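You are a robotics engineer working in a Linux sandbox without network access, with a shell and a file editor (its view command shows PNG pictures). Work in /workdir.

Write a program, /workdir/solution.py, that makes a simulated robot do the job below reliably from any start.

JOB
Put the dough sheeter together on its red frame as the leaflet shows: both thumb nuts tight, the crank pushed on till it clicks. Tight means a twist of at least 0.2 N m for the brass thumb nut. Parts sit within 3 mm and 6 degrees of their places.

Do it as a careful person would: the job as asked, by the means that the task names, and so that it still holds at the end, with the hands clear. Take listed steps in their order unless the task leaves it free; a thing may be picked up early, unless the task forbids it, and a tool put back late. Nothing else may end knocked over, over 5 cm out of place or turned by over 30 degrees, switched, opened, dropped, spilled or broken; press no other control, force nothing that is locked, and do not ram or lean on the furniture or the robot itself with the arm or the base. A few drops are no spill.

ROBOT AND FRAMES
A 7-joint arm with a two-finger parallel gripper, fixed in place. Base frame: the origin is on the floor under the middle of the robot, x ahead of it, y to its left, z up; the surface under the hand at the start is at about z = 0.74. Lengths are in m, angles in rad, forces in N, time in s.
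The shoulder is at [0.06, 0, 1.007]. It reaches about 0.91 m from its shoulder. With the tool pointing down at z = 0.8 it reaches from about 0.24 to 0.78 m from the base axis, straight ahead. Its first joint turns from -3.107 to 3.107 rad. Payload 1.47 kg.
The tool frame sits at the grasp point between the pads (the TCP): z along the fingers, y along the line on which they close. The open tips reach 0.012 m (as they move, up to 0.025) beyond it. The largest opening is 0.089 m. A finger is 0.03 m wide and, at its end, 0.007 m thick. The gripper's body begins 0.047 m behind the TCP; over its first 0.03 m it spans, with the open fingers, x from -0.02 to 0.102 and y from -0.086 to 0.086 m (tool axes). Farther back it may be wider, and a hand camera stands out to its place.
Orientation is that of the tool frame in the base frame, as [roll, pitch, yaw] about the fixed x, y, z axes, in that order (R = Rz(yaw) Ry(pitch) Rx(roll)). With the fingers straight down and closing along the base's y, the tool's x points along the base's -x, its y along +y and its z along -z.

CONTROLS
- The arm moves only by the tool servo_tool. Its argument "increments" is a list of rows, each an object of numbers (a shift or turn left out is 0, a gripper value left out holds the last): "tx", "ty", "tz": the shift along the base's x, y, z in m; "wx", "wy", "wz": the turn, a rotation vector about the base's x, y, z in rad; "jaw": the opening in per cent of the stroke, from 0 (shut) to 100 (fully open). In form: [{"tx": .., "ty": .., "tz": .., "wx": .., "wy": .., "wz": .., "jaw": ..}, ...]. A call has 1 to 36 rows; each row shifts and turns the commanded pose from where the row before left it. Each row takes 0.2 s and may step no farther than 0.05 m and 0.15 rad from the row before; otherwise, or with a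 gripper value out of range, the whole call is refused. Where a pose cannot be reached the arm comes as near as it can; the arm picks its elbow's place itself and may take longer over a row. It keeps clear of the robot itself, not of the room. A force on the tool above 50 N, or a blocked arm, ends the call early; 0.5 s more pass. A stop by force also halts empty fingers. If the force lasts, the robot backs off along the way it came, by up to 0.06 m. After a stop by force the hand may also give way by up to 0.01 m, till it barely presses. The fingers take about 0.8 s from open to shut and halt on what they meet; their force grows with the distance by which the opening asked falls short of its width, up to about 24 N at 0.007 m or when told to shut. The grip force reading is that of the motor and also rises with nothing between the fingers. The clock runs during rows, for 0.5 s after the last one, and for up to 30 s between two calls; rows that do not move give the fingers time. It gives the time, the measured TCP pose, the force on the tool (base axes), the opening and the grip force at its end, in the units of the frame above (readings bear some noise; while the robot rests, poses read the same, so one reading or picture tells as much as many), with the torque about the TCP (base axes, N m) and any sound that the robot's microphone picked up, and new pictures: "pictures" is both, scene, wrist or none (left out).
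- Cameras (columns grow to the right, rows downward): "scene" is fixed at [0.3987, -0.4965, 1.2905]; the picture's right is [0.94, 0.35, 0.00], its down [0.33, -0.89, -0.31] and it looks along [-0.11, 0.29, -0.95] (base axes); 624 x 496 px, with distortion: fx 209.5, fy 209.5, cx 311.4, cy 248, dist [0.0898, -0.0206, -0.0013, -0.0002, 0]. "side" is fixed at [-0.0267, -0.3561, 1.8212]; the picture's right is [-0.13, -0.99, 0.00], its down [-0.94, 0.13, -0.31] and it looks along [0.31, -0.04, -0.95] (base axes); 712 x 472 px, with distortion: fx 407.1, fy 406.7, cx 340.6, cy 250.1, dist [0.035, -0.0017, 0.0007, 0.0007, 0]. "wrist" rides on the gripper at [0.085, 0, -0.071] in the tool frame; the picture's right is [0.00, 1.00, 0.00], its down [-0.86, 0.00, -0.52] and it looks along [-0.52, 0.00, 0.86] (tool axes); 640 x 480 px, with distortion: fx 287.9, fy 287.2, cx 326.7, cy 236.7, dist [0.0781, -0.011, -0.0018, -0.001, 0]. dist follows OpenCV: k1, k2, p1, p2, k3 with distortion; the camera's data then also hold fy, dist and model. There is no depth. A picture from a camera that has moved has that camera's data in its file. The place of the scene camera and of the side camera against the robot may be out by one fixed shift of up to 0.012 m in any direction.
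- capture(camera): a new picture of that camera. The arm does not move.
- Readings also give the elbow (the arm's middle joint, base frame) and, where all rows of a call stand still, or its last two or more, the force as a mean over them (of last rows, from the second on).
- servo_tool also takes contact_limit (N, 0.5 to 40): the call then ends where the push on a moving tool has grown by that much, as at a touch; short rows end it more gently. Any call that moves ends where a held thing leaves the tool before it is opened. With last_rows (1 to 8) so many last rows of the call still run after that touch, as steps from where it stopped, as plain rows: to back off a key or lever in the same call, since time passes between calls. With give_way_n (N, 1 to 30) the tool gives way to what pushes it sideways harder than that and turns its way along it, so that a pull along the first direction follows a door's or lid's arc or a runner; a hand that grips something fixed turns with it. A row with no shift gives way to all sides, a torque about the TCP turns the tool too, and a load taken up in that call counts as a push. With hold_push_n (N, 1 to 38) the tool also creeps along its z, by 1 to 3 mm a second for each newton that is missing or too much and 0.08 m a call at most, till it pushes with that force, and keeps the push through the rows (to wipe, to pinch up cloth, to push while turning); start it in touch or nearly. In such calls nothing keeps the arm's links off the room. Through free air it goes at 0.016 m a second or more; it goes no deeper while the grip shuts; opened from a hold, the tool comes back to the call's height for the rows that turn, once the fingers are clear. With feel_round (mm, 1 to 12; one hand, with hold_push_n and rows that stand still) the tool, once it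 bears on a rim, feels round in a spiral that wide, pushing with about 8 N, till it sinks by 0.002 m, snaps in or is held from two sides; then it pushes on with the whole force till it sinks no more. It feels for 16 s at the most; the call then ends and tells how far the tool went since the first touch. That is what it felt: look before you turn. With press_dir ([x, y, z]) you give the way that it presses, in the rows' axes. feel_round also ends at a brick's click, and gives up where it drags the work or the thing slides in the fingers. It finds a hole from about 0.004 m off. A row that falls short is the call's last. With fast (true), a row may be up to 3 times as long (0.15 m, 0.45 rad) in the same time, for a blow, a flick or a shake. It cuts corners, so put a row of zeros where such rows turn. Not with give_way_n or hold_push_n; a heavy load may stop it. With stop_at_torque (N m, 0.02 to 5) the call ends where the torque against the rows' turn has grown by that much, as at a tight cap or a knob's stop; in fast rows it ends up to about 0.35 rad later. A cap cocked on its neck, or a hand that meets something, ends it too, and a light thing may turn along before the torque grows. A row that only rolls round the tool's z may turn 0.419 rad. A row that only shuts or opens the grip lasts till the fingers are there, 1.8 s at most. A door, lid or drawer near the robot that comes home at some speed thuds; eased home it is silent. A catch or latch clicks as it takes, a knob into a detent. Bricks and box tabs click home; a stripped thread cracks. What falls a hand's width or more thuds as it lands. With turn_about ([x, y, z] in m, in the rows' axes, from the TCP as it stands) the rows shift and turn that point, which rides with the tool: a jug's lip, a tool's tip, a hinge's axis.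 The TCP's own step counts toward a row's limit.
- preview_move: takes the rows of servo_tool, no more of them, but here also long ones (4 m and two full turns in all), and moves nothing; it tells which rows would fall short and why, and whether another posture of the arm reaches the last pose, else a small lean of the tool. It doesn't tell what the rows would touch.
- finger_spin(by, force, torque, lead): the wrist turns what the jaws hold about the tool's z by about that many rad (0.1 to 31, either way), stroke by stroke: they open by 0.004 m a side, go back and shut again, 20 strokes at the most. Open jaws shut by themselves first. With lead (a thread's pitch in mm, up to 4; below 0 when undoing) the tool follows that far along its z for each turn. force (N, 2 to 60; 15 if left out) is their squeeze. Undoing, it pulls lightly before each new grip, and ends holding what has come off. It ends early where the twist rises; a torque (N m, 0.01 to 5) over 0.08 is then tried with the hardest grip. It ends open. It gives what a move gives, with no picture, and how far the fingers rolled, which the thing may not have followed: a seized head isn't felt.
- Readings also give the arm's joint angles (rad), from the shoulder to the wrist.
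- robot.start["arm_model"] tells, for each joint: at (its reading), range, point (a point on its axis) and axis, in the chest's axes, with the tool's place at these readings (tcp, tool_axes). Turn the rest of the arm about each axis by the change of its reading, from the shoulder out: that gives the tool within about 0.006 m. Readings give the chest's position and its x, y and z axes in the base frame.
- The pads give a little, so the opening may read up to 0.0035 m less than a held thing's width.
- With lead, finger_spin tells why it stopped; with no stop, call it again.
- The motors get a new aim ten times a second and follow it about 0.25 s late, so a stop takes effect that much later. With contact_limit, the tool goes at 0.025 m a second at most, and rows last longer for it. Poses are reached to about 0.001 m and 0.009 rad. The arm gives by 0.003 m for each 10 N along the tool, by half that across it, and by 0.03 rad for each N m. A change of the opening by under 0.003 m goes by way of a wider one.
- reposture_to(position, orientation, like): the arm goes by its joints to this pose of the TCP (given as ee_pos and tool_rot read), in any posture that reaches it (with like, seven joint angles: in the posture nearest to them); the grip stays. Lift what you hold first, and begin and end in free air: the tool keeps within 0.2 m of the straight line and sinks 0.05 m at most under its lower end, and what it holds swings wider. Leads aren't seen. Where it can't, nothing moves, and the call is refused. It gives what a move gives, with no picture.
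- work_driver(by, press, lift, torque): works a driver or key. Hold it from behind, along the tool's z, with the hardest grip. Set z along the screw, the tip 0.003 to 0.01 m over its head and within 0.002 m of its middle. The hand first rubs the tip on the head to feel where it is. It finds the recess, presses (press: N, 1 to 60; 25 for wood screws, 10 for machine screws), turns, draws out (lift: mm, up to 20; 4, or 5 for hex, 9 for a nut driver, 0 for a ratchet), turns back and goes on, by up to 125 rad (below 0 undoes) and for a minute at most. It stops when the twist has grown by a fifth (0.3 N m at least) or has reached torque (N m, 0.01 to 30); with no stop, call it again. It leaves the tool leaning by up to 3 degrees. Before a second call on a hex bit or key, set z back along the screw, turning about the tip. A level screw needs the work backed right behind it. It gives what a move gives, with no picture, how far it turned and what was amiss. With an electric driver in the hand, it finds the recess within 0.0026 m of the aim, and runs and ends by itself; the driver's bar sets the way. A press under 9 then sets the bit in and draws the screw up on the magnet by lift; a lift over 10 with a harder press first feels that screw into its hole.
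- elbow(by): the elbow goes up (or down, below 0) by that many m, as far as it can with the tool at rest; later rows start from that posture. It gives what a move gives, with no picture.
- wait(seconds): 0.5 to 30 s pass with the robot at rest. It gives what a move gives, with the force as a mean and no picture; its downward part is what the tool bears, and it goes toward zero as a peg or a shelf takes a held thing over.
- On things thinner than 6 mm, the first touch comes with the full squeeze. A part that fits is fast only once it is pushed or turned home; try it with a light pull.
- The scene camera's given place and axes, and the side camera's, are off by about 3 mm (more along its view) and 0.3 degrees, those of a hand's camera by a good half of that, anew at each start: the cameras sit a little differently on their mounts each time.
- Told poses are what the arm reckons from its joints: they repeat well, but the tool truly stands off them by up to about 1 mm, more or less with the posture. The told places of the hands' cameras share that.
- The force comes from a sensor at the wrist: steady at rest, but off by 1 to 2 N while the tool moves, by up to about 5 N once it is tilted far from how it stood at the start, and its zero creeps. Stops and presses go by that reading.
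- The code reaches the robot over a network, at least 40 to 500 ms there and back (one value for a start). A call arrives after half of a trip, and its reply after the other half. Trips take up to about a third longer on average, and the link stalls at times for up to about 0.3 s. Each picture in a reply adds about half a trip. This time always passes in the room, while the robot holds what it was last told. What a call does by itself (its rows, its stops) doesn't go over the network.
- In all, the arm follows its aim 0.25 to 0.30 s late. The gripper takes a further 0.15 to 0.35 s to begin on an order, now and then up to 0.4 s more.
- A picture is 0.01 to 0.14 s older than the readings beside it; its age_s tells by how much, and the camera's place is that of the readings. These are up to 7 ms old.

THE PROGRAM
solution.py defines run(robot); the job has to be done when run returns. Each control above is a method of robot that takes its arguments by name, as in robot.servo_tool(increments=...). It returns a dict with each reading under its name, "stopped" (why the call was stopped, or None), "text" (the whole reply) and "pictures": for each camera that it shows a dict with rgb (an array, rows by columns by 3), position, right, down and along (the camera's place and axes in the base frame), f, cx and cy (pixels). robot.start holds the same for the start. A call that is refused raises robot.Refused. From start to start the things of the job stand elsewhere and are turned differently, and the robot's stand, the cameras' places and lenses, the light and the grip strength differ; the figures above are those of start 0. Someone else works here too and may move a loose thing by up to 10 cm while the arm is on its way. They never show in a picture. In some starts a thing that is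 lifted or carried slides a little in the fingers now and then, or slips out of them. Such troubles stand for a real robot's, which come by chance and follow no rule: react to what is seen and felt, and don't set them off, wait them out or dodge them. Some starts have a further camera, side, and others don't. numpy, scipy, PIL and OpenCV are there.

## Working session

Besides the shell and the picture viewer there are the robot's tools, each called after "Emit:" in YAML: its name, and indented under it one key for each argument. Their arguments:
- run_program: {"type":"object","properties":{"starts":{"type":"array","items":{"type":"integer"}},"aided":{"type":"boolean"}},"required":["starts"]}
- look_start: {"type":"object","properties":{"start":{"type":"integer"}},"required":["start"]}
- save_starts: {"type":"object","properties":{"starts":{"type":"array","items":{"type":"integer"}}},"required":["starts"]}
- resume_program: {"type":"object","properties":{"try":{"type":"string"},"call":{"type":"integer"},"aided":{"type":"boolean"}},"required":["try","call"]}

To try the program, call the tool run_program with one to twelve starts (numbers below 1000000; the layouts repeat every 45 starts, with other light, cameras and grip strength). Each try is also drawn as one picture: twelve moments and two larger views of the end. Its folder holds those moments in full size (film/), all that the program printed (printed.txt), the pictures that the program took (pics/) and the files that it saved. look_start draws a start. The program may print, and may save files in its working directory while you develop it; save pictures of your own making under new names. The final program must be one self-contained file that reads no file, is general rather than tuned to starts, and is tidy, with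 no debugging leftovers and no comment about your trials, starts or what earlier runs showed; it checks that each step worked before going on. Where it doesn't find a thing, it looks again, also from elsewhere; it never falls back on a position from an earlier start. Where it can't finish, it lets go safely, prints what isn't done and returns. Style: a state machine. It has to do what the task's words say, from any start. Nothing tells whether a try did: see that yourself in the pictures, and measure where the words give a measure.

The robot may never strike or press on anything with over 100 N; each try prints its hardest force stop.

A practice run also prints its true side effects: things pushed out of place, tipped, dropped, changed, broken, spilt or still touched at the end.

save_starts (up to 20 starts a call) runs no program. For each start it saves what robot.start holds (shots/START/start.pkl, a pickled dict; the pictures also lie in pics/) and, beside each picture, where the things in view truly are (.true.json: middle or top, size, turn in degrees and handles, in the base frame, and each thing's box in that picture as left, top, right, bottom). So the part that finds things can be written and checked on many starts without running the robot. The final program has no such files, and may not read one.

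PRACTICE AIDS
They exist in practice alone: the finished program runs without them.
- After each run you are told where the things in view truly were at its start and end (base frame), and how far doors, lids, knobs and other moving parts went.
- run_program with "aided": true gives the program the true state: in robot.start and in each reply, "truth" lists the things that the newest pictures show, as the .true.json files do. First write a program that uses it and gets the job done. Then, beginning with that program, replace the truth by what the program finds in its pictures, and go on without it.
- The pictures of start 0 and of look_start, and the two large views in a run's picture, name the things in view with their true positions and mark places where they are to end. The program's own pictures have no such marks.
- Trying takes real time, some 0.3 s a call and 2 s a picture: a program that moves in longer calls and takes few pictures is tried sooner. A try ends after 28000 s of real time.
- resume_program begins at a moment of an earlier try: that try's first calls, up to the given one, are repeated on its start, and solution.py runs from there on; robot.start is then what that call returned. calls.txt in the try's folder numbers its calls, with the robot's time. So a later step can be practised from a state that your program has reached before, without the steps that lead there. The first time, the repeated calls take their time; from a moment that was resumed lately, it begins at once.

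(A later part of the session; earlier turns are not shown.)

View /workdir/tmp/a.png

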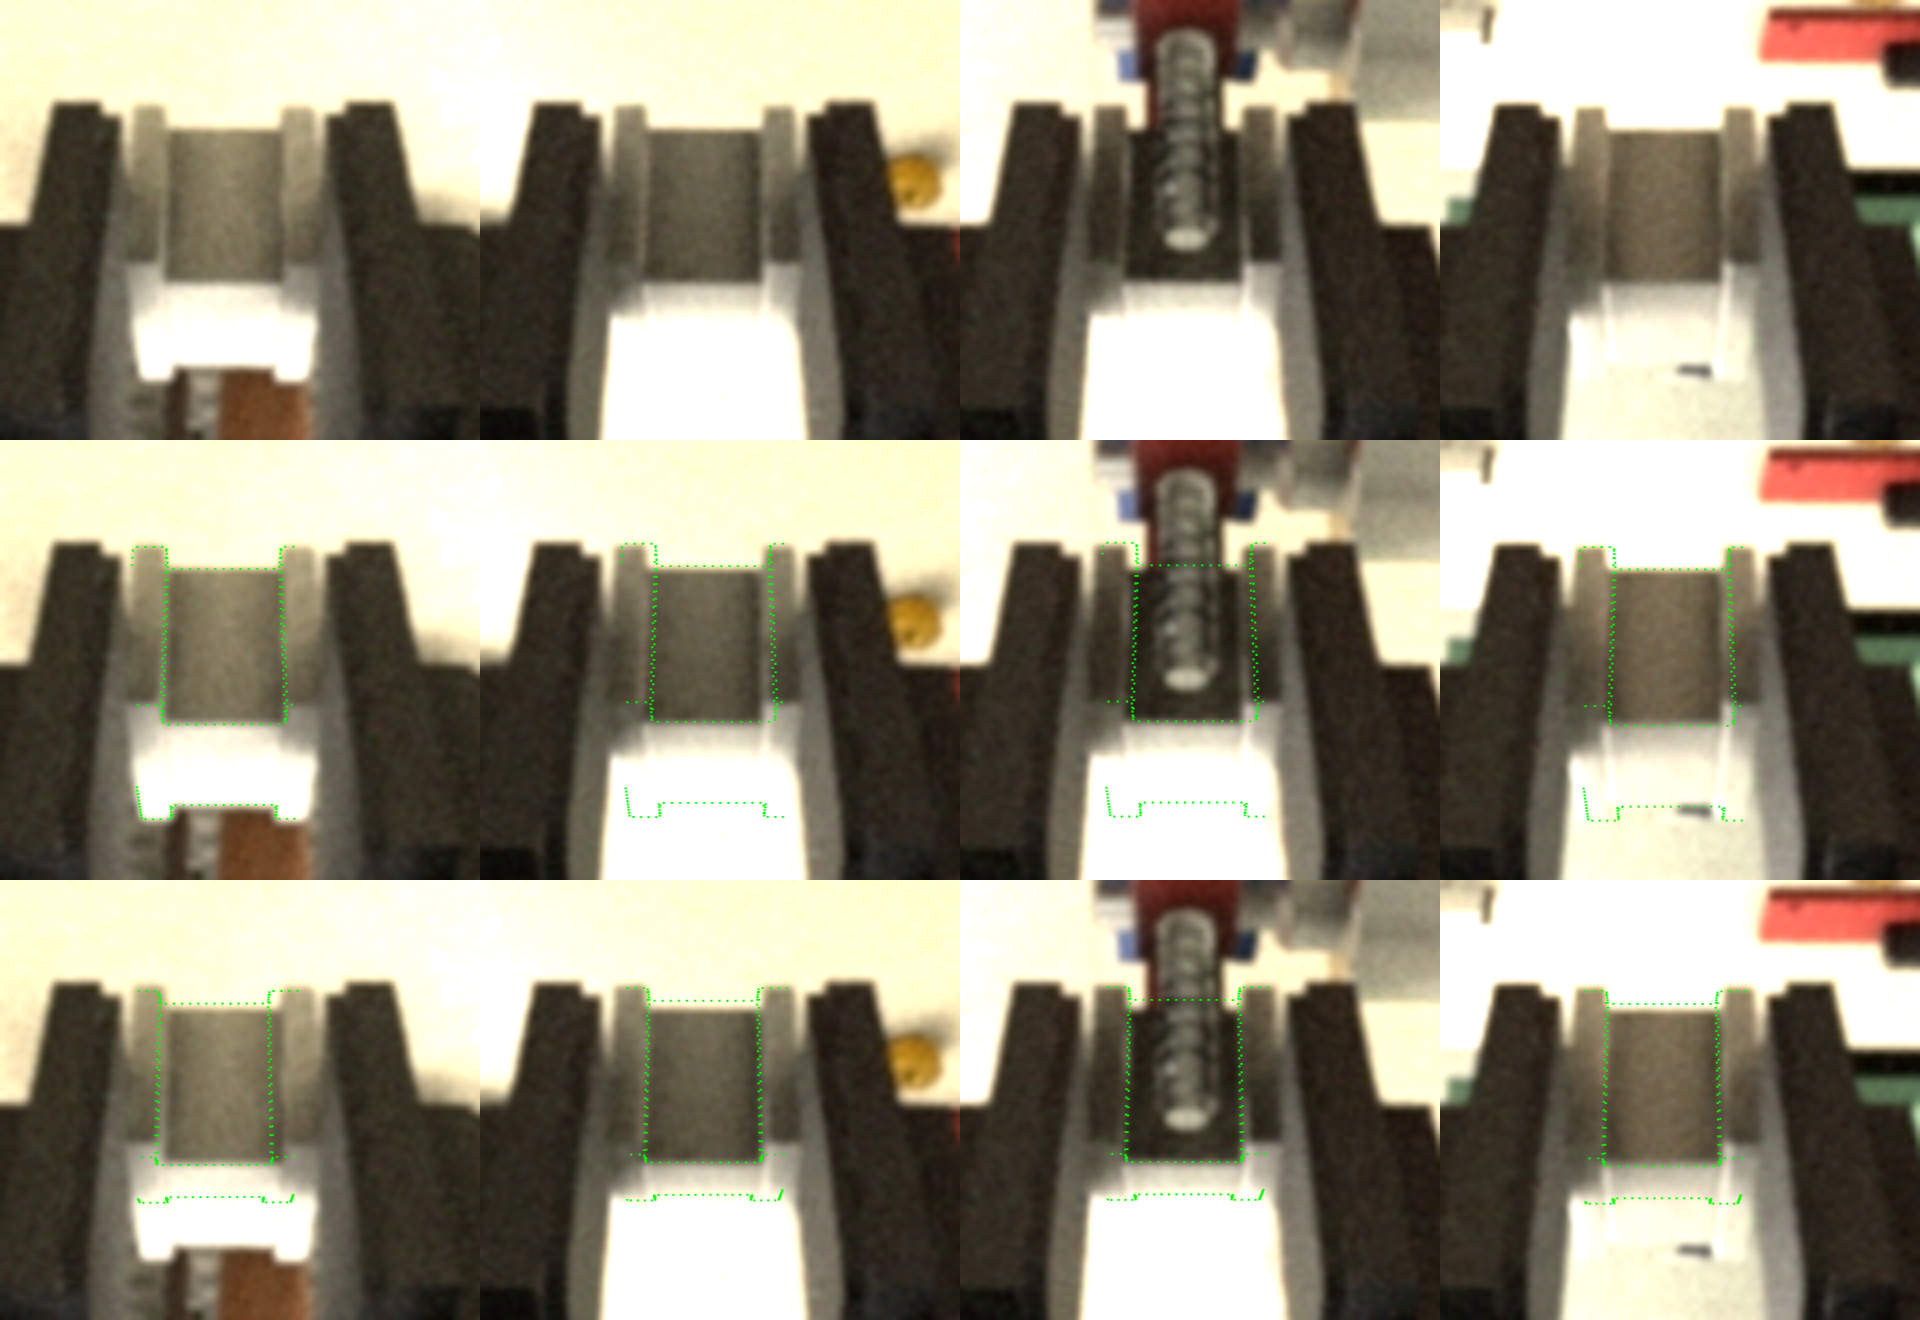

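```bash
cd /workdir && wc -l src/*.py && cat src/h_job.py
```

```text
   86 src/a_head.py
  113 src/b_shape.py
   95 src/c_models.py
  311 src/d_vision.py
  252 src/e_scene.py
  178 src/f_arm.py
  247 src/g_plan.py
  659 src/h_job.py
 1941 total


# ---------------------------------------------------------------- the job

MOST_SETBACKS = 9
CLEAR_HEIGHT = TABLE_Z + 0.19
THREAD_PITCH_MM = 1.0
NUT_TORQUE = 0.35
NUT_TO_TOOL = 0.0287
FEED_CORNER = np.array([0.0648, 0.0268])
# The way of a feed table's leading corner: outward along and across the frame and up (mm), with its two leans.
LEAN_IN = [((-2.2, -2.0, 10.0), 0.06, 0.09), ((-2.2, -2.0, 2.8), 0.06, 0.09), ((0.8, -2.0, 2.8), 0.06, 0.09),
           ((0.8, -2.0, 2.8), 0.0, 0.09), ((0.3, 1.2, 2.8), 0.0, 0.09), ((0.3, 1.2, 2.8), 0.0, 0.0),
           ((0.0, 0.0, 2.8), 0.0, 0.0)]

Missing = collections.namedtuple("Missing", "kind near fallen")


class Step:
    """A step of the leaflet: a kind of part, its seats in frame axes, and how far out of a seat it meets a rim."""

    def __init__(self, kind, seats, entry):
        self.kind, self.seats, self.entry = kind, list(seats), entry


def on_both_sides(seat):
    return [seat, HALF_TURN @ seat]


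def leaflet_steps():
    return [Step(TRAY, [shift(z=0.0118)], 0.0066),
            Step(WHITE, on_both_sides(shift(0.08, 0, 0.0438)), 0.0722),
            Step(DRIVE, [shift(z=0.0633)], 0.009),
            Step(BLUE, on_both_sides(shift(0.08, 0, 0.0638)), 0.0522),
            Step(IDLER, [shift(z=0.0948)], 0.009),
            Step(WHITE, on_both_sides(shift(0.08, 0, 0.1153) @ UPSIDE_DOWN), 0.0207),
            Step(FEED, on_both_sides(shift(0, 0.0501, 0.0118)), 0.0066),
            Step(BRIDGE, [shift(z=0.116)], 0.0236),
            Step(NUT, on_both_sides(shift(0.08, -0.023, 0.1238)), 0.0158),
            Step(CRANK, [shift(0.0996, 0, 0.0633) @ ON_END], 0.0158)]


class Job:
    """The state machine: each state is a method that gives the next state."""

    def __init__(self, robot):
        self.arm = Arm(robot)
        self.steps = leaflet_steps()
        self.scene = self.planner = self.frame = None
        self.part = self.plan = self.place = self.held = None
        self.setbacks = self.misfits = self.searches = 0
        self.missing = self.pending = self.round_nut = None
        self.frame_seen = False

    def run(self):
        state = self.survey
        while state:
            state = self.advance(state)

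    def advance(self, state):
        try:
            return state()
        except (Trouble, self.arm.robot.Refused) as trouble:
            print(f"{self.step.kind.name}, {state.__name__}: {trouble}")
            self.setbacks += 1
            if state in (self.give_up, self.finish):
                return self.finish if state == self.give_up else None
            return self.recover if self.setbacks <= MOST_SETBACKS + 2 else self.give_up

    @property
    def step(self):
        return self.steps[0]

    # ------------------------------------------------------------ moving and looking

    def lookout(self, bearing, distance, height, tilt, spin=0.0):
        """A tool pose so far from the shoulder, leaning out so that the camera looks down."""
        turned = shift(*self.arm.chain.shoulder[:2]) @ rot_z(bearing)
        return turned @ shift(distance, 0, height) @ rot_y(-tilt) @ rot_z(spin) @ DOWN

    def shapes(self, opening=0.0):
        """What moves with the tool, each with its pose in tool axes."""
        if self.held is None:
            return [(fingers_at(max(self.arm.opening, opening)), np.eye(4)), (HAND_BODY, np.eye(4))]
        return [(fingers_at(self.arm.opening), np.eye(4)), (HAND_BODY, np.eye(4)), (self.part.shape, self.held)]

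    def obstacles(self):
        return self.planner.obstacles(None if self.held is None else self.part)

    def travel(self, target, opening=None, picture=False):
        """Goes clear of all things to a point straight above the target, or to the target itself."""
        path = next(self.planner.routes(self.arm.tool, target, self.shapes(opening or 0.0), self.obstacles()), None)
        if path is None:
            raise Trouble("no clear way for the hand")
        self.move(path, opening=opening, still=1, picture=picture)
        self.arm.raise_elbow()

    def swing_in(self, target):
        """Folds the arm beside the frame, where it has room, then swings it in to a pose close to the robot."""
        arm, shoulder, things = self.arm, self.arm.chain.shoulder, self.obstacles()[:-1]
        for turn in (0.7, -0.7, 1.0, -1.0, 1.3, -1.3):
            arc = [shift(*shoulder) @ rot_z(angle) @ shift(*-shoulder) @ moved(target, 0.005 * UP)
                   for angle in np.linspace(turn, 0, 12)]
            outward = unit((arc[0][:3, 3] - shoulder) * [1, 1, 0])
            above, beside = self.lookout(heading(outward), 0.42, 1.07, 0.0), moved(arc[0], 0.05 * (outward + UP))
            fold = arm.chain.forward(np.linspace(*arm.chain.solve([above, beside])[0], 16))[0]
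            if self.planner.clear(fold, self.shapes(), things, 0.03) and self.planner.clear(arc, self.shapes(), things, 0.008):
                self.travel(above)
                arm.reposture(beside)
                self.note("swing", turn, arm.joints, twist_of(inv(beside) @ arm.tool) * 1000)
                if np.linalg.norm((arm.tool - beside)[:3, 3]) < 0.02:
                    self.move(arc + [target], step=0.02, still=1, picture=True)
                    return
        raise Trouble("the arm finds no way to fold")

    def move(self, poses, **options):
        """A move that nothing should stop."""
        stopped = self.arm.follow(poses, **options)
        if stopped:
            raise Trouble(stopped)
        miss = twist_of(inv(poses[-1]) @ self.arm.tool)
        if np.linalg.norm(miss[:3]) > 0.008 or np.linalg.norm(miss[3:]) > 0.06:
            raise Trouble("the arm fell short")

    def look_from(self, target, opening=None):
        self.travel(target, opening, picture=True)
        return self.arm.view()

    def look_round(self, spot, height=0.95):
        """Pictures of a spot of the table from three sides."""
        offset = (spot - self.arm.chain.shoulder)[:2]
        distance = np.clip(np.linalg.norm(offset), 0.3, 0.62)
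        spins = np.array([1.9, 0.0, -1.9]) * (1 if self.arm.joints[6] < 0 else -1)
        views = []
        for spin in spins:
            for tilt, rise in ((0.0, 0.0), (0.0, 0.06), (0.2, 0.12)):
                target = self.lookout(heading(offset), distance, height + rise, tilt, spin)
                if self.planner.clear([target], self.shapes(FULL_OPENING), self.obstacles(), 0.02):
                    views.append(self.look_from(target, FULL_OPENING if self.held is None else None))
                    break
        return views

    def sweep(self, turn=0.0):
        """Pictures of all that is in reach: a near row, then a far row on the way back."""
        arm, views = self.arm, []
        side = 1 if heading(arm.tool[:3, 3]) > 0 else -1
        row = [self.lookout(side * np.radians(bearing) + turn, 0.53, 1.1, 0.45) for bearing in (70, 42, 14, -14, -42, -70)]
        row += [self.lookout(side * np.radians(bearing) + turn, 0.7, 1.14, 0.8) for bearing in (-66, -33, 0, 33, 66)]
        arm.follow([moved(arm.tool, max(0, 1.1 - arm.tool[2, 3]) * UP)], opening=FULL_OPENING)
        for target in row:
            arm.reposture(target)
            arm.follow([target], still=1, picture=True)
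            views.append(arm.view())
        arm.reposture(self.lookout(heading(arm.tool[:3, 3]), 0.5, 1.1, 0.2))
        return views

    def see_held(self, view):
        """Measures how the part sits in the fingers; it may have slid or turned between the pads."""
        shape, tool, start = self.part.shape, view.tool, view.tool @ self.held
        blockers = self.scene.blockers(self.part, apply(start, shape.middle))
        pads = tool @ shift(z=0.018)
        ray = apply(inv(pads), view.eye)
        sight = pads @ rot_y(np.arctan2(ray[0], ray[2]))
        expected = 0.85 * view.support(shape, start, blockers).amount + 1

        def settle(T, depth, turn, doubt):
            prior = spread((0.001, 0.0005, depth), (0.004, turn, 0.004), inv(sight) @ T)
            T = fit(shape, T, [view], prior, blockers, (4, 3, 2, 2, 1.5, 1.5))
            rating, _, amount = view.support(shape, T, blockers)
            return rating * min(1.0, amount / expected) - doubt, T

        results = [settle(start, 0.00005, 0.001, 0.0)]
        if np.linalg.norm((inv(pads) @ results[0][1] @ inv(start) @ pads)[[0, 2], 3]) > 0.0015:
            results = []
        for slide, turn in ((0.008, 12), (0.012 + 0.6 * shape.radius, 60)):
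            starts = [pads @ rot_y(angle) @ inv(pads) @ start for angle in np.radians(np.arange(-turn, turn + 1, 3))]
            found = scan(shape, starts, [view], grid_of(slide, 0.001, tool[:3, [0, 2]].T), 0.001, None, blockers)
            results += [settle(T, 0.002, 0.05, 0.07 + 0.0005 * turn) for T in [start] + [T for _, T in found[:3]]]
            rating, T = max(results, key=first)
            if rating > 0.3:
                break
        self.note("held", rating, twist_of(inv(pads) @ T @ inv(start) @ pads) * 1000, np.array([r[0] for r in results]))
        if rating < 0.12:
            raise Trouble("it does not show in the fingers")
        self.held = inv(tool) @ T
        self.part.pose = T

    def see_frame(self, views):
        """Measures the frame's pose afresh, as far as it shows."""
        shape, start, blockers = self.frame.shape, self.frame.pose, self.scene.blockers(self.frame)
        steady = fit(shape, start, views, spread((3e-4, 3e-4, 2e-4), (5e-4, 5e-4, 1e-3)), blockers, (4, 3, 2, 2, 1.5, 1.5))
        rating, _, amount = backing(shape, steady, views, blockers)
        self.note("frame", rating, amount, twist_of(inv(start) @ steady) * 1000)
        if amount < 40:
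            return
        pushed = fit(shape, start, views, level_freedom(start), blockers, (12, 8, 6, 4, 3, 2, 1.5, 1.5))
        pushed_rating = backing(shape, pushed, views, blockers).rating
        if max(rating, pushed_rating) < 0.17:
            self.frame_seen = False
            raise Trouble("the frame does not show where it stood")
        self.set_frame(pushed if pushed_rating > rating + 0.07 else steady)

    def set_frame(self, place):
        """The fitted parts go with the frame."""
        self.frame.pose, self.frame_seen = place, True
        for thing in self.scene.things:
            if thing.seat is not None:
                thing.pose = place @ thing.seat

    # ------------------------------------------------------------ where the held part is going

    def goals(self, seats):
        return [Goal(self.frame.pose @ seat @ turn, 0.0, seat @ turn)
                for seat in seats for turn in LOOK_ALIKES[self.step.kind]]

    def alike_goals(self, goal):
        if goal.seat is not None:
            return self.goals(self.step.seats)
        return [goal._replace(pose=goal.pose @ turn) for turn in LOOK_ALIKES[self.part.kind]]

    @property
    def goal(self):
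        goal = self.place.goal
        return goal if goal.seat is None else goal._replace(pose=self.frame.pose @ goal.seat)

    @property
    def out(self):
        return way_out(self.goal)

    def target(self, height):
        """The tool's pose with the held part so far out of its goal."""
        return moved(self.goal.pose @ inv(self.held), height * self.out)

    def height(self):
        """How far the held part still is out of its goal."""
        return (self.arm.tool[:3, 3] - self.target(0)[:3, 3]) @ self.out

    def miss(self):
        return twist_of(inv(self.goal.pose) @ self.arm.tool @ self.held) * 1000

    # ------------------------------------------------------------ states: finding and taking a part

    def survey(self):
        """Finds the frame, the parts and whatever else stands on the table."""
        self.searches += 1
        views = self.sweep(0.15 * (self.searches - 1))
        scene = self.scene = Scene(views)
        self.planner = Planner(self.arm.chain, scene)
        if not scene.search(FRAME, 1, views, least=0.2):
            if self.searches < 3:
                return self.survey
            print("the frame is nowhere to be seen")
            return self.finish
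        self.frame = scene.things[0]
        scene.find_leaflet(views, self.frame.middle)
        views += self.look_round(self.frame.middle)
        place, self.arm.camera_error = calibrate(FRAME.shape, self.frame.pose, views)
        self.set_frame(place)
        for view in views:
            view.pose = view.told @ self.arm.camera_error
        for turn in (0.25, -0.25, None):
            if scene.find_parts(views) or turn is None:
                break
            views += self.sweep(turn)
            scene.map_table(views)
        self.searches = 0
        return self.choose_crank_side

    def choose_crank_side(self):
        """The frame is alike at both ends; the crank goes where the hand has more room."""
        crank, seat = Thing(CRANK, np.eye(4)), self.steps[-1].seats[0]
        staying = [(t.shape, t.pose) for t in self.scene.things if t.kind in (FRAME, LEAFLET, REST, TIN)]
        costs = []
        for turn in (STRAIGHT, HALF_TURN):
            goal = Goal(self.frame.pose @ turn @ seat, 0.0, seat)
            places = [(tilt_of(grasp.pose), self.planner.placing(crank, grasp, [goal], others=staying))
                      for grasp in GRASPS[CRANK] if tilt_of(grasp.pose) < MOST_TILT]
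            costs.append(min([place.cost + 5 * tilt ** 2 for tilt, place in places if place], default=np.inf))
        self.note("sides", np.array(costs))
        if costs[1] < costs[0]:
            self.frame.pose = self.frame.pose @ HALF_TURN
        return self.choose

    def choose(self):
        """Picks the next part and its grasp."""
        if self.setbacks > MOST_SETBACKS or not any(step.seats for step in self.steps):
            return self.finish
        if not self.step.seats:
            self.steps.pop(0)
            if self.step.kind is BRIDGE:
                return self.review
        parts = self.scene.loose(self.step.kind)
        if self.part in parts:
            parts = [self.part]
        parts = [part for part in parts if part.pose[2, 2] * self.step.seats[0][2, 2] > 0] or parts
        if not parts:
            return self.find
        goals = self.goals(self.step.seats)
        self.plan = None
        for part in parts:
            plan = self.planner.transfer(part, part.pose, goals, self.plan.cost if self.plan else np.inf)
            if plan:
                self.part, self.plan = part, plan
        if not self.plan:
            plans = [(part, self.planner.staging(part, goals)) for part in parts]
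            plans = [(part, plan) for part, plan in plans if plan]
            if not plans:
                self.part = parts[0]
                self.lose(fallen=True)
                raise Trouble("the hand finds no way to take it")
            self.part, self.plan = min(plans, key=lambda item: item[1].cost)
< truncated lines 322-367 >
        self.travel(hover, pick.opening)
        self.move([hover], still=1, picture=True)
        view = self.arm.view()
        self.scene.things.remove(part)
        lyings = [shift(*-part.middle[:2]) @ part.pose]
        if part.kind is WHITE and abs(part.pose[2, 2]) > 0.99:
            lyings.append(lyings[0] @ NOTCH_OVER)
        rating, place = self.scene.match(part.kind, part.middle, [view], lyings, 0.008)
        unturned = self.scene.match(part.kind, part.middle, [view], lyings, 0.008, np.radians(np.arange(-9, 10, 3)))
        rating, place = unturned if unturned[0] > rating - 0.05 else (rating, place)
        self.scene.things.append(part)
        self.note("look", rating, twist_of(inv(part.pose) @ place) * 1000)
        if rating < 0.23:
            self.lose(fallen=False)
            raise Trouble("it is not where it was")
        turned_over = place[2, 2] * part.pose[2, 2] < -0.9
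        part.pose = place
        if part.kind is DRIVE:
            rating, part.pose = self.scene.long_end(part, [view])
            for other in self.scene.loose(IDLER) if rating < 0.05 else []:
                part.pose, other.pose = other.pose, part.pose
                raise Trouble("this is the short roller")
        plan = self.planner.transfer(part, part.pose, self.alike_goals(self.plan.place.goal))
        if turned_over or not plan:
            self.part = None
            raise Trouble("it lies otherwise than it seemed")
        self.plan = plan
        change = twist_of(inv(pick.tool) @ self.plan.pick.tool)
        if np.linalg.norm(change[:3]) < 0.02 and np.linalg.norm(change[3:]) < 0.3:
            return self.grasp
        self.setbacks += 1
        return self.approach if self.setbacks <= MOST_SETBACKS else self.finish

    def grasp(self):
        arm, pick, grasp = self.arm, self.plan.pick, self.plan.grasp
        self.planner.spurned.append(grasp)
        self.move([moved(pick.tool, (arm.tool[2, 3] - pick.tool[2, 3] - 0.02) * UP)], opening=pick.opening)
        self.move([pick.tool], step=0.005, contact_limit=8)
        arm.set_opening(0)
        if not self.holding():
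            raise Trouble("the fingers did not close on the part")
        self.held = inv(grasp.pose)
        self.held[[0, 2], 3] += (inv(arm.tool) @ pick.tool)[[0, 2], 3]
        self.place, self.misfits = self.plan.place, 0
        self.move([moved(arm.tool, 0.01 * UP), moved(arm.tool, 0.04 * UP)], step=[0.005, 0.015], still=1, picture=True)
        return self.carry

    def holding(self):
        width = self.plan.grasp.width
        return max(0.0004, width - 0.005) < self.arm.opening < width + 0.003

    # ------------------------------------------------------------ states: putting it in place

    def carry(self):
        """Takes the part to its goal, or to a free spot where it no longer sits well in the fingers."""
        part, planner = self.part, self.planner
        if not self.holding():
            raise Trouble("it left the fingers")
        self.see_held(self.arm.view())
        grasp = Grasp(inv(self.held), self.plan.grasp.width, 0.0)
        goals = self.alike_goals(self.goal)
        slide = twist_of(self.held @ self.plan.grasp.pose)
        if self.misfits >= 2:
            place = None
        elif self.misfits == 0 and np.linalg.norm(slide[:3]) < 0.002 and np.linalg.norm(slide[3:]) < 0.03:
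            place = self.place
        else:
            place = planner.placing(part, grasp, goals, slack=0.002)
        for spot in [] if place else planner.free_spots(part):
            place = place or planner.placing(part, grasp, planner.stages(part.kind, spot, LOOK_ALIKES[part.kind]),
                                             slack=0.007)
        if not place:
            raise Trouble("there is no place for it as it is held")
        self.place = place
        staging = self.goal.seat is None
        target = self.target(0.03 if staging else self.step.entry + (0.01 if self.out is UP else 0.015))
        if self.out is not UP and self.arm.chain.solve([target])[0][0, 3] > FOLDED:
            self.swing_in(target)
        else:
            self.travel(target, picture=True)
        return self.set_down if staging else self.align

    def set_down(self):
        """Puts the part on the table, to be taken afresh."""
        self.see_held(self.arm.view())
        self.arm.follow([self.target(0.006), self.target(-0.004)], step=[0.005, 0.001], contact_limit=3)
        if not self.holding() or self.height() > 0.008:
            self.scene.mark_taken(apply(self.goal.pose, self.part.shape.middle))
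            self.misfits = 2
            raise Trouble("it did not reach the table")
        return self.release

    def align(self):
        arm = self.arm
        for _ in range(3):
            view = arm.view()
            self.see_held(view)
            self.see_frame([view])
            target = self.target(self.step.entry + 0.005)
            near = np.linalg.norm((target - arm.tool)[:3, 3]) < 0.02
            self.note("miss", self.miss())
            self.move([target], step=0.005, still=1, picture=not near, contact_limit=8)
            if near:
                break
        return {FEED: self.lean_in, NUT: self.start_nut, CRANK: self.push_on}.get(self.part.kind, self.insert)

    def lower(self, heights, steps, limit=6):
        """Brings the part toward its seat till it touches."""
        give = 3 + 5 * float(ramp(tilt_of(self.arm.tool), 0.45, 0.7))
        self.arm.follow([self.target(height) for height in heights], step=steps, contact_limit=limit, give_way_n=give)
        self.note("lower", self.miss())
        if not self.holding():
            raise Trouble("it left the fingers")

    def feel(self, push):
        """Feels round on a rim for the way in, then eases the push."""
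        for options in (dict(hold_push_n=push, feel_round=3), dict(hold_push_n=1)):
            self.arm.follow([], still=4, press_dir=(-self.out).tolist(), **options)
            self.note("felt", self.miss())

    def insert(self):
        entry = self.step.entry
        self.lower([entry + 0.002, entry - 0.003, 0.003, -0.003], [0.005, 0.001, 0.005, 0.001])
        if 0.003 < self.height() < entry + 0.005:
            self.feel(8)
        if self.height() > 0.003:
            raise Trouble("it did not reach its seat")
        return self.release

    def lean_in(self):
        """Sets a feed table into its pockets corner first, so that their rims guide it."""
        near = np.sign(inv(self.held)[0, 3]) or 1.0
        outer = -np.sign((inv(self.goal.pose) @ self.frame.pose)[1, 3])
        corner = shift(*FEED_CORNER * [near, outer])
        self.arm.follow([self.goal.pose @ corner @ pose(np.multiply(offset, MM) * [near, outer, 1],
                                                        (-outer * across, near * along, 0)) @ inv(self.held @ corner)
                         for offset, along, across in LEAN_IN], step=0.002, contact_limit=8)
        self.note("leant", self.miss())
        self.lower([-0.003], 0.001)
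        if self.height() > 0.003:
            raise Trouble("it did not reach its seat")
        return self.release

    def start_nut(self):
        """Sets the nut on the start of its thread."""
        arm, entry = self.arm, self.step.entry
        self.lower([entry + 0.002, 0.003], [0.003, 0.001], 3)
        if entry - 0.003 < self.height() < entry + 0.005:
            self.feel(5)
        if self.height() > entry - 0.003:
            raise Trouble("it did not go onto its stud")
        foot = (arm.tool @ self.held)[:3, 3]
        self.round_nut = shift(*foot) @ rot_z(heading(arm.tool[:3, 1]) + np.pi / 2) @ shift(z=NUT_TO_TOOL) @ DOWN
        arm.set_opening(self.place.opening)
        self.leave_part(self.tighten)
        return self.tighten

    def tighten(self):
        """Turns the nut down till the twist rises to the torque."""
        arm = self.arm
        if np.linalg.norm((arm.tool - self.round_nut)[:3, 3]) > 0.025:
            self.travel(moved(self.round_nut, 0.04 * UP), self.place.opening)
        self.move([self.round_nut], step=0.003, still=1, contact_limit=6)
        for _ in range(6):
            stopped = arm.spin(by=20, lead=THREAD_PITCH_MM, torque=NUT_TORQUE)
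            self.note("spun", (arm.tool[:3, 3] - self.part.pose[:3, 3] - NUT_TO_TOOL * UP) * 1000)
            if stopped and "rose to the torque" in stopped:
                self.pending = self.check
                self.withdraw()
                return self.check
            if arm.tool[2, 3] < self.part.pose[2, 3] + NUT_TO_TOOL - 0.001:
                arm.rise_to(self.part.pose[2, 3] + NUT_TO_TOOL + 0.002)
        self.setbacks += 2
        raise Trouble("it does not get tight")

    def push_on(self):
        """Pushes the crank onto the roller's end till it clicks."""
        entry, self.arm.sounds = self.step.entry, ""
        self.lower([entry + 0.002, -0.004], [0.003, 0.001], 5)
        if not self.clicked() and 0.004 < self.height() < entry + 0.005:
            self.feel(6)
        for limit in (8, 15):
            if not self.clicked() and self.height() < entry - 0.003:
                self.lower([-0.006], 0.001, limit)
        if not self.clicked() and not self.holds_fast():
            raise Trouble("it did not click")
        return self.release

    def clicked(self):
        return self.height() < 0.004 and any(sound in self.arm.sounds for sound in ("snap", "click"))

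    def holds_fast(self):
        """Tries the part with a light pull."""
        return self.height() < 0.003 and self.arm.follow([self.target(0.008)], step=0.001, contact_limit=3) is not None

    def leave_part(self, pending):
        """From now on the part counts as standing at its goal, and the work goes on with the pending state."""
        self.part.pose, self.part.seat = self.goal.pose, self.goal.seat
        self.held, self.pending = None, pending
        self.planner.spurned.clear()

    def withdraw(self):
        self.move([moved(self.arm.tool, length * self.out) for length in (0.01, 0.04)], step=[0.005, 0.015])
        self.arm.rise_to(CLEAR_HEIGHT)

    def release(self):
        self.arm.follow([], still=3, give_way_n=2)
        self.arm.set_opening(self.place.opening)
        self.leave_part(None if self.goal.seat is None else self.tick_off if self.part.kind is CRANK else self.check)
        self.withdraw()
        return self.pending or self.choose

    def sitting(self, part, views):
        """How well the pictures bear out the part in its seat; and another pose near it, if that fits them better."""
        blockers, out = self.scene.blockers(part), way_out(Goal(part.pose, 0.0, part.seat))
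        seated = backing(part.shape, fit(part.shape, part.pose, views, spread(0.001, 0.02), blockers), views, blockers)
        others = [fit(part.shape, moved(part.pose, height * out), views, spread(0.003, 0.1), blockers, (5, 4, 3, 2, 2, 1.5))
                  for height in np.arange(0, self.step.entry + 0.004, 0.004)]
        rating, other = max(((backing(part.shape, T, views, blockers).rating, T) for T in others), key=first)
        off = twist_of(inv(part.pose) @ other)
        self.note("check", np.array([seated.rating, rating]), off * 1000, seated.amount)
        astray = np.linalg.norm(off[:3]) > 0.003 or np.linalg.norm(off[3:]) > 0.1
        return seated.rating, other if astray and rating > max(0.25, seated.rating + 0.08) else None

    def check(self):
        """Sees that the part sits in its seat, from several sides where one picture leaves a doubt."""
        part, views = self.part, [self.arm.view()]
        self.see_frame(views)
        rating, other = self.sitting(part, views)
        if rating < 0.25 or other is not None:
            rating, other = self.sitting(part, views + self.look_round(part.middle, 0.97))
        if part.kind is NUT:
            if other is not None:
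                self.pending = self.tighten
                raise Trouble("it is not down on the bridge")
        elif other is not None:
            part.pose, part.seat, self.pending = other, None, None
            raise Trouble("it does not sit in its seat")
        elif rating < 0.12:
            self.lose(fallen=True)
            raise Trouble("it does not show in its seat")
        return self.tick_off

    def tick_off(self):
        seats = self.step.seats
        seats.pop(int(np.argmin([np.linalg.norm((self.part.seat - seat)[:2, 3]) for seat in seats])))
        self.setbacks, self.pending = 0, None
        return self.choose

    def finish(self):
        """Says what is left undone, and lifts the hand clear."""
        left = [f"{len(step.seats)} x {step.kind.name}" for step in self.steps if step.seats]
        print("not done: " + ", ".join(left) if left else "the sheeter is put together")
        self.arm.rise_to(TABLE_Z + 0.3)
        return None

    # ------------------------------------------------------------ states: after a setback

    def recover(self):
        """Gets the hand clear, then takes the work up again from what is known."""
        arm = self.arm
        if self.held is not None:
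            self.part.pose = arm.tool @ self.held
            if self.holding():
                self.misfits += 1 if self.setbacks <= MOST_SETBACKS else 2
                arm.follow([moved(arm.tool, np.clip(self.step.entry + 0.008 - self.height(), 0, 0.1) * self.out)], step=0.005)
            else:
                self.lose(fallen=True)
        if self.held is None and self.plan and arm.opening < self.plan.pick.opening - 0.004:
            arm.set_opening(self.plan.grasp.width + 0.008)
        arm.rise_to(CLEAR_HEIGHT, 0.015)
        arm.straighten()
        if not self.frame_seen:
            return self.find_frame if self.frame else self.survey
        if self.held is not None:
            return self.carry
        if self.setbacks > MOST_SETBACKS:
            return self.finish
        return self.pending or (self.find if self.missing else self.choose)

    def find_frame(self):
        frame, scene = self.frame, self.scene
        views = self.look_round(frame.middle, 1.0)
        everything, scene.things = scene.things, [t for t in scene.things if t.seat is None and t is not frame]
        yaws = np.radians(np.arange(-45, 46, 3))
        rating, place = scene.match(FRAME, frame.middle, views, [shift(*-frame.middle[:2]) @ frame.pose], 0.13, yaws)
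        scene.things = everything
        if rating < 0.15:
            raise Trouble("the frame does not show")
        self.set_frame(place)
        return self.recover

    def give_up(self):
        """Lowers what is still held till it rests on something, and opens the fingers."""
        if self.held is not None:
            self.arm.follow([moved(self.arm.tool, (TABLE_Z - self.arm.tool[2, 3]) * UP)], step=0.005, contact_limit=3)
            self.arm.set_opening(self.arm.opening + 0.008)
        return self.finish


def run(robot):
    Job(robot).run()
```

```bash
cd /workdir && sed -n 318,372p src/h_job.py
```

```text
    def lose(self, fallen):
        """Takes the present part off the list of known things, to be looked for."""
        self.scene.things.remove(self.part)
        self.missing = Missing(self.part.kind, self.part.middle, fallen)
        self.part = self.held = self.pending = None

    def find(self):
        """Looks for a part round the spot where it was last, then over the whole table."""
        scene, self.searches = self.scene, self.searches + 1
        kind, near, fallen = self.missing or Missing(self.step.kind, None, False)
        if self.searches > 5:
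            print(f"the {kind.name} is nowhere to be seen")
            return self.finish
        if near is not None and self.searches % 2:
            views = self.look_round(near, 0.92 + 0.01 * self.searches)
        else:
            views, near = self.sweep(0.2 * (-1) ** (self.searches // 2)), None
        scene.map_table(views)
        known = len(scene.things)
        if not fallen and kind in (DRIVE, IDLER):
            scene.find_rollers([kind], views)
        elif not fallen:
            scene.search(kind, 1, views, least=0.33)
        if len(scene.things) == known:
            rating, place = scene.search_fallen(kind, views, near)
            self.note("fallen", rating, place is not None and twist_of(place))
            if rating < (0.37 if self.searches < 3 else 0.33):
                if near is None and rating > 0.15:
                    self.missing = Missing(kind, apply(place, kind.shape.middle), fallen)
                return self.find
            scene.add(kind, place)
        self.part, self.missing, self.searches = scene.things[-1], None, 0
        return self.choose

    def approach(self):
        """Looks at the part from just above its grasp."""
        part, pick = self.part, self.plan.pick
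        top = apply(part.pose, part.shape.corners)[:, 2].max()
        hover = moved(pick.tool, (top + 0.035 - lowest(fingers_at(pick.opening), pick.tool)) * UP)
        self.travel(hover, pick.opening)
        self.move([hover], still=1, picture=True)
        view = self.arm.view()
        self.scene.things.remove(part)
        lyings = [shift(*-part.middle[:2]) @ part.pose]
        if part.kind is WHITE and abs(part.pose[2, 2]) > 0.99:
            lyings.append(lyings[0] @ NOTCH_OVER)
        rating, place = self.scene.match(part.kind, part.middle, [view], lyings, 0.008)
        unturned = self.scene.match(part.kind, part.middle, [view], lyings, 0.008, np.radians(np.arange(-9, 10, 3)))
        rating, place = unturned if unturned[0] > rating - 0.05 else (rating, place)
        self.scene.things.append(part)
        self.note("look", rating, twist_of(inv(part.pose) @ place) * 1000)
        if rating < 0.23:
            self.lose(fallen=False)
            raise Trouble("it is not where it was")
```

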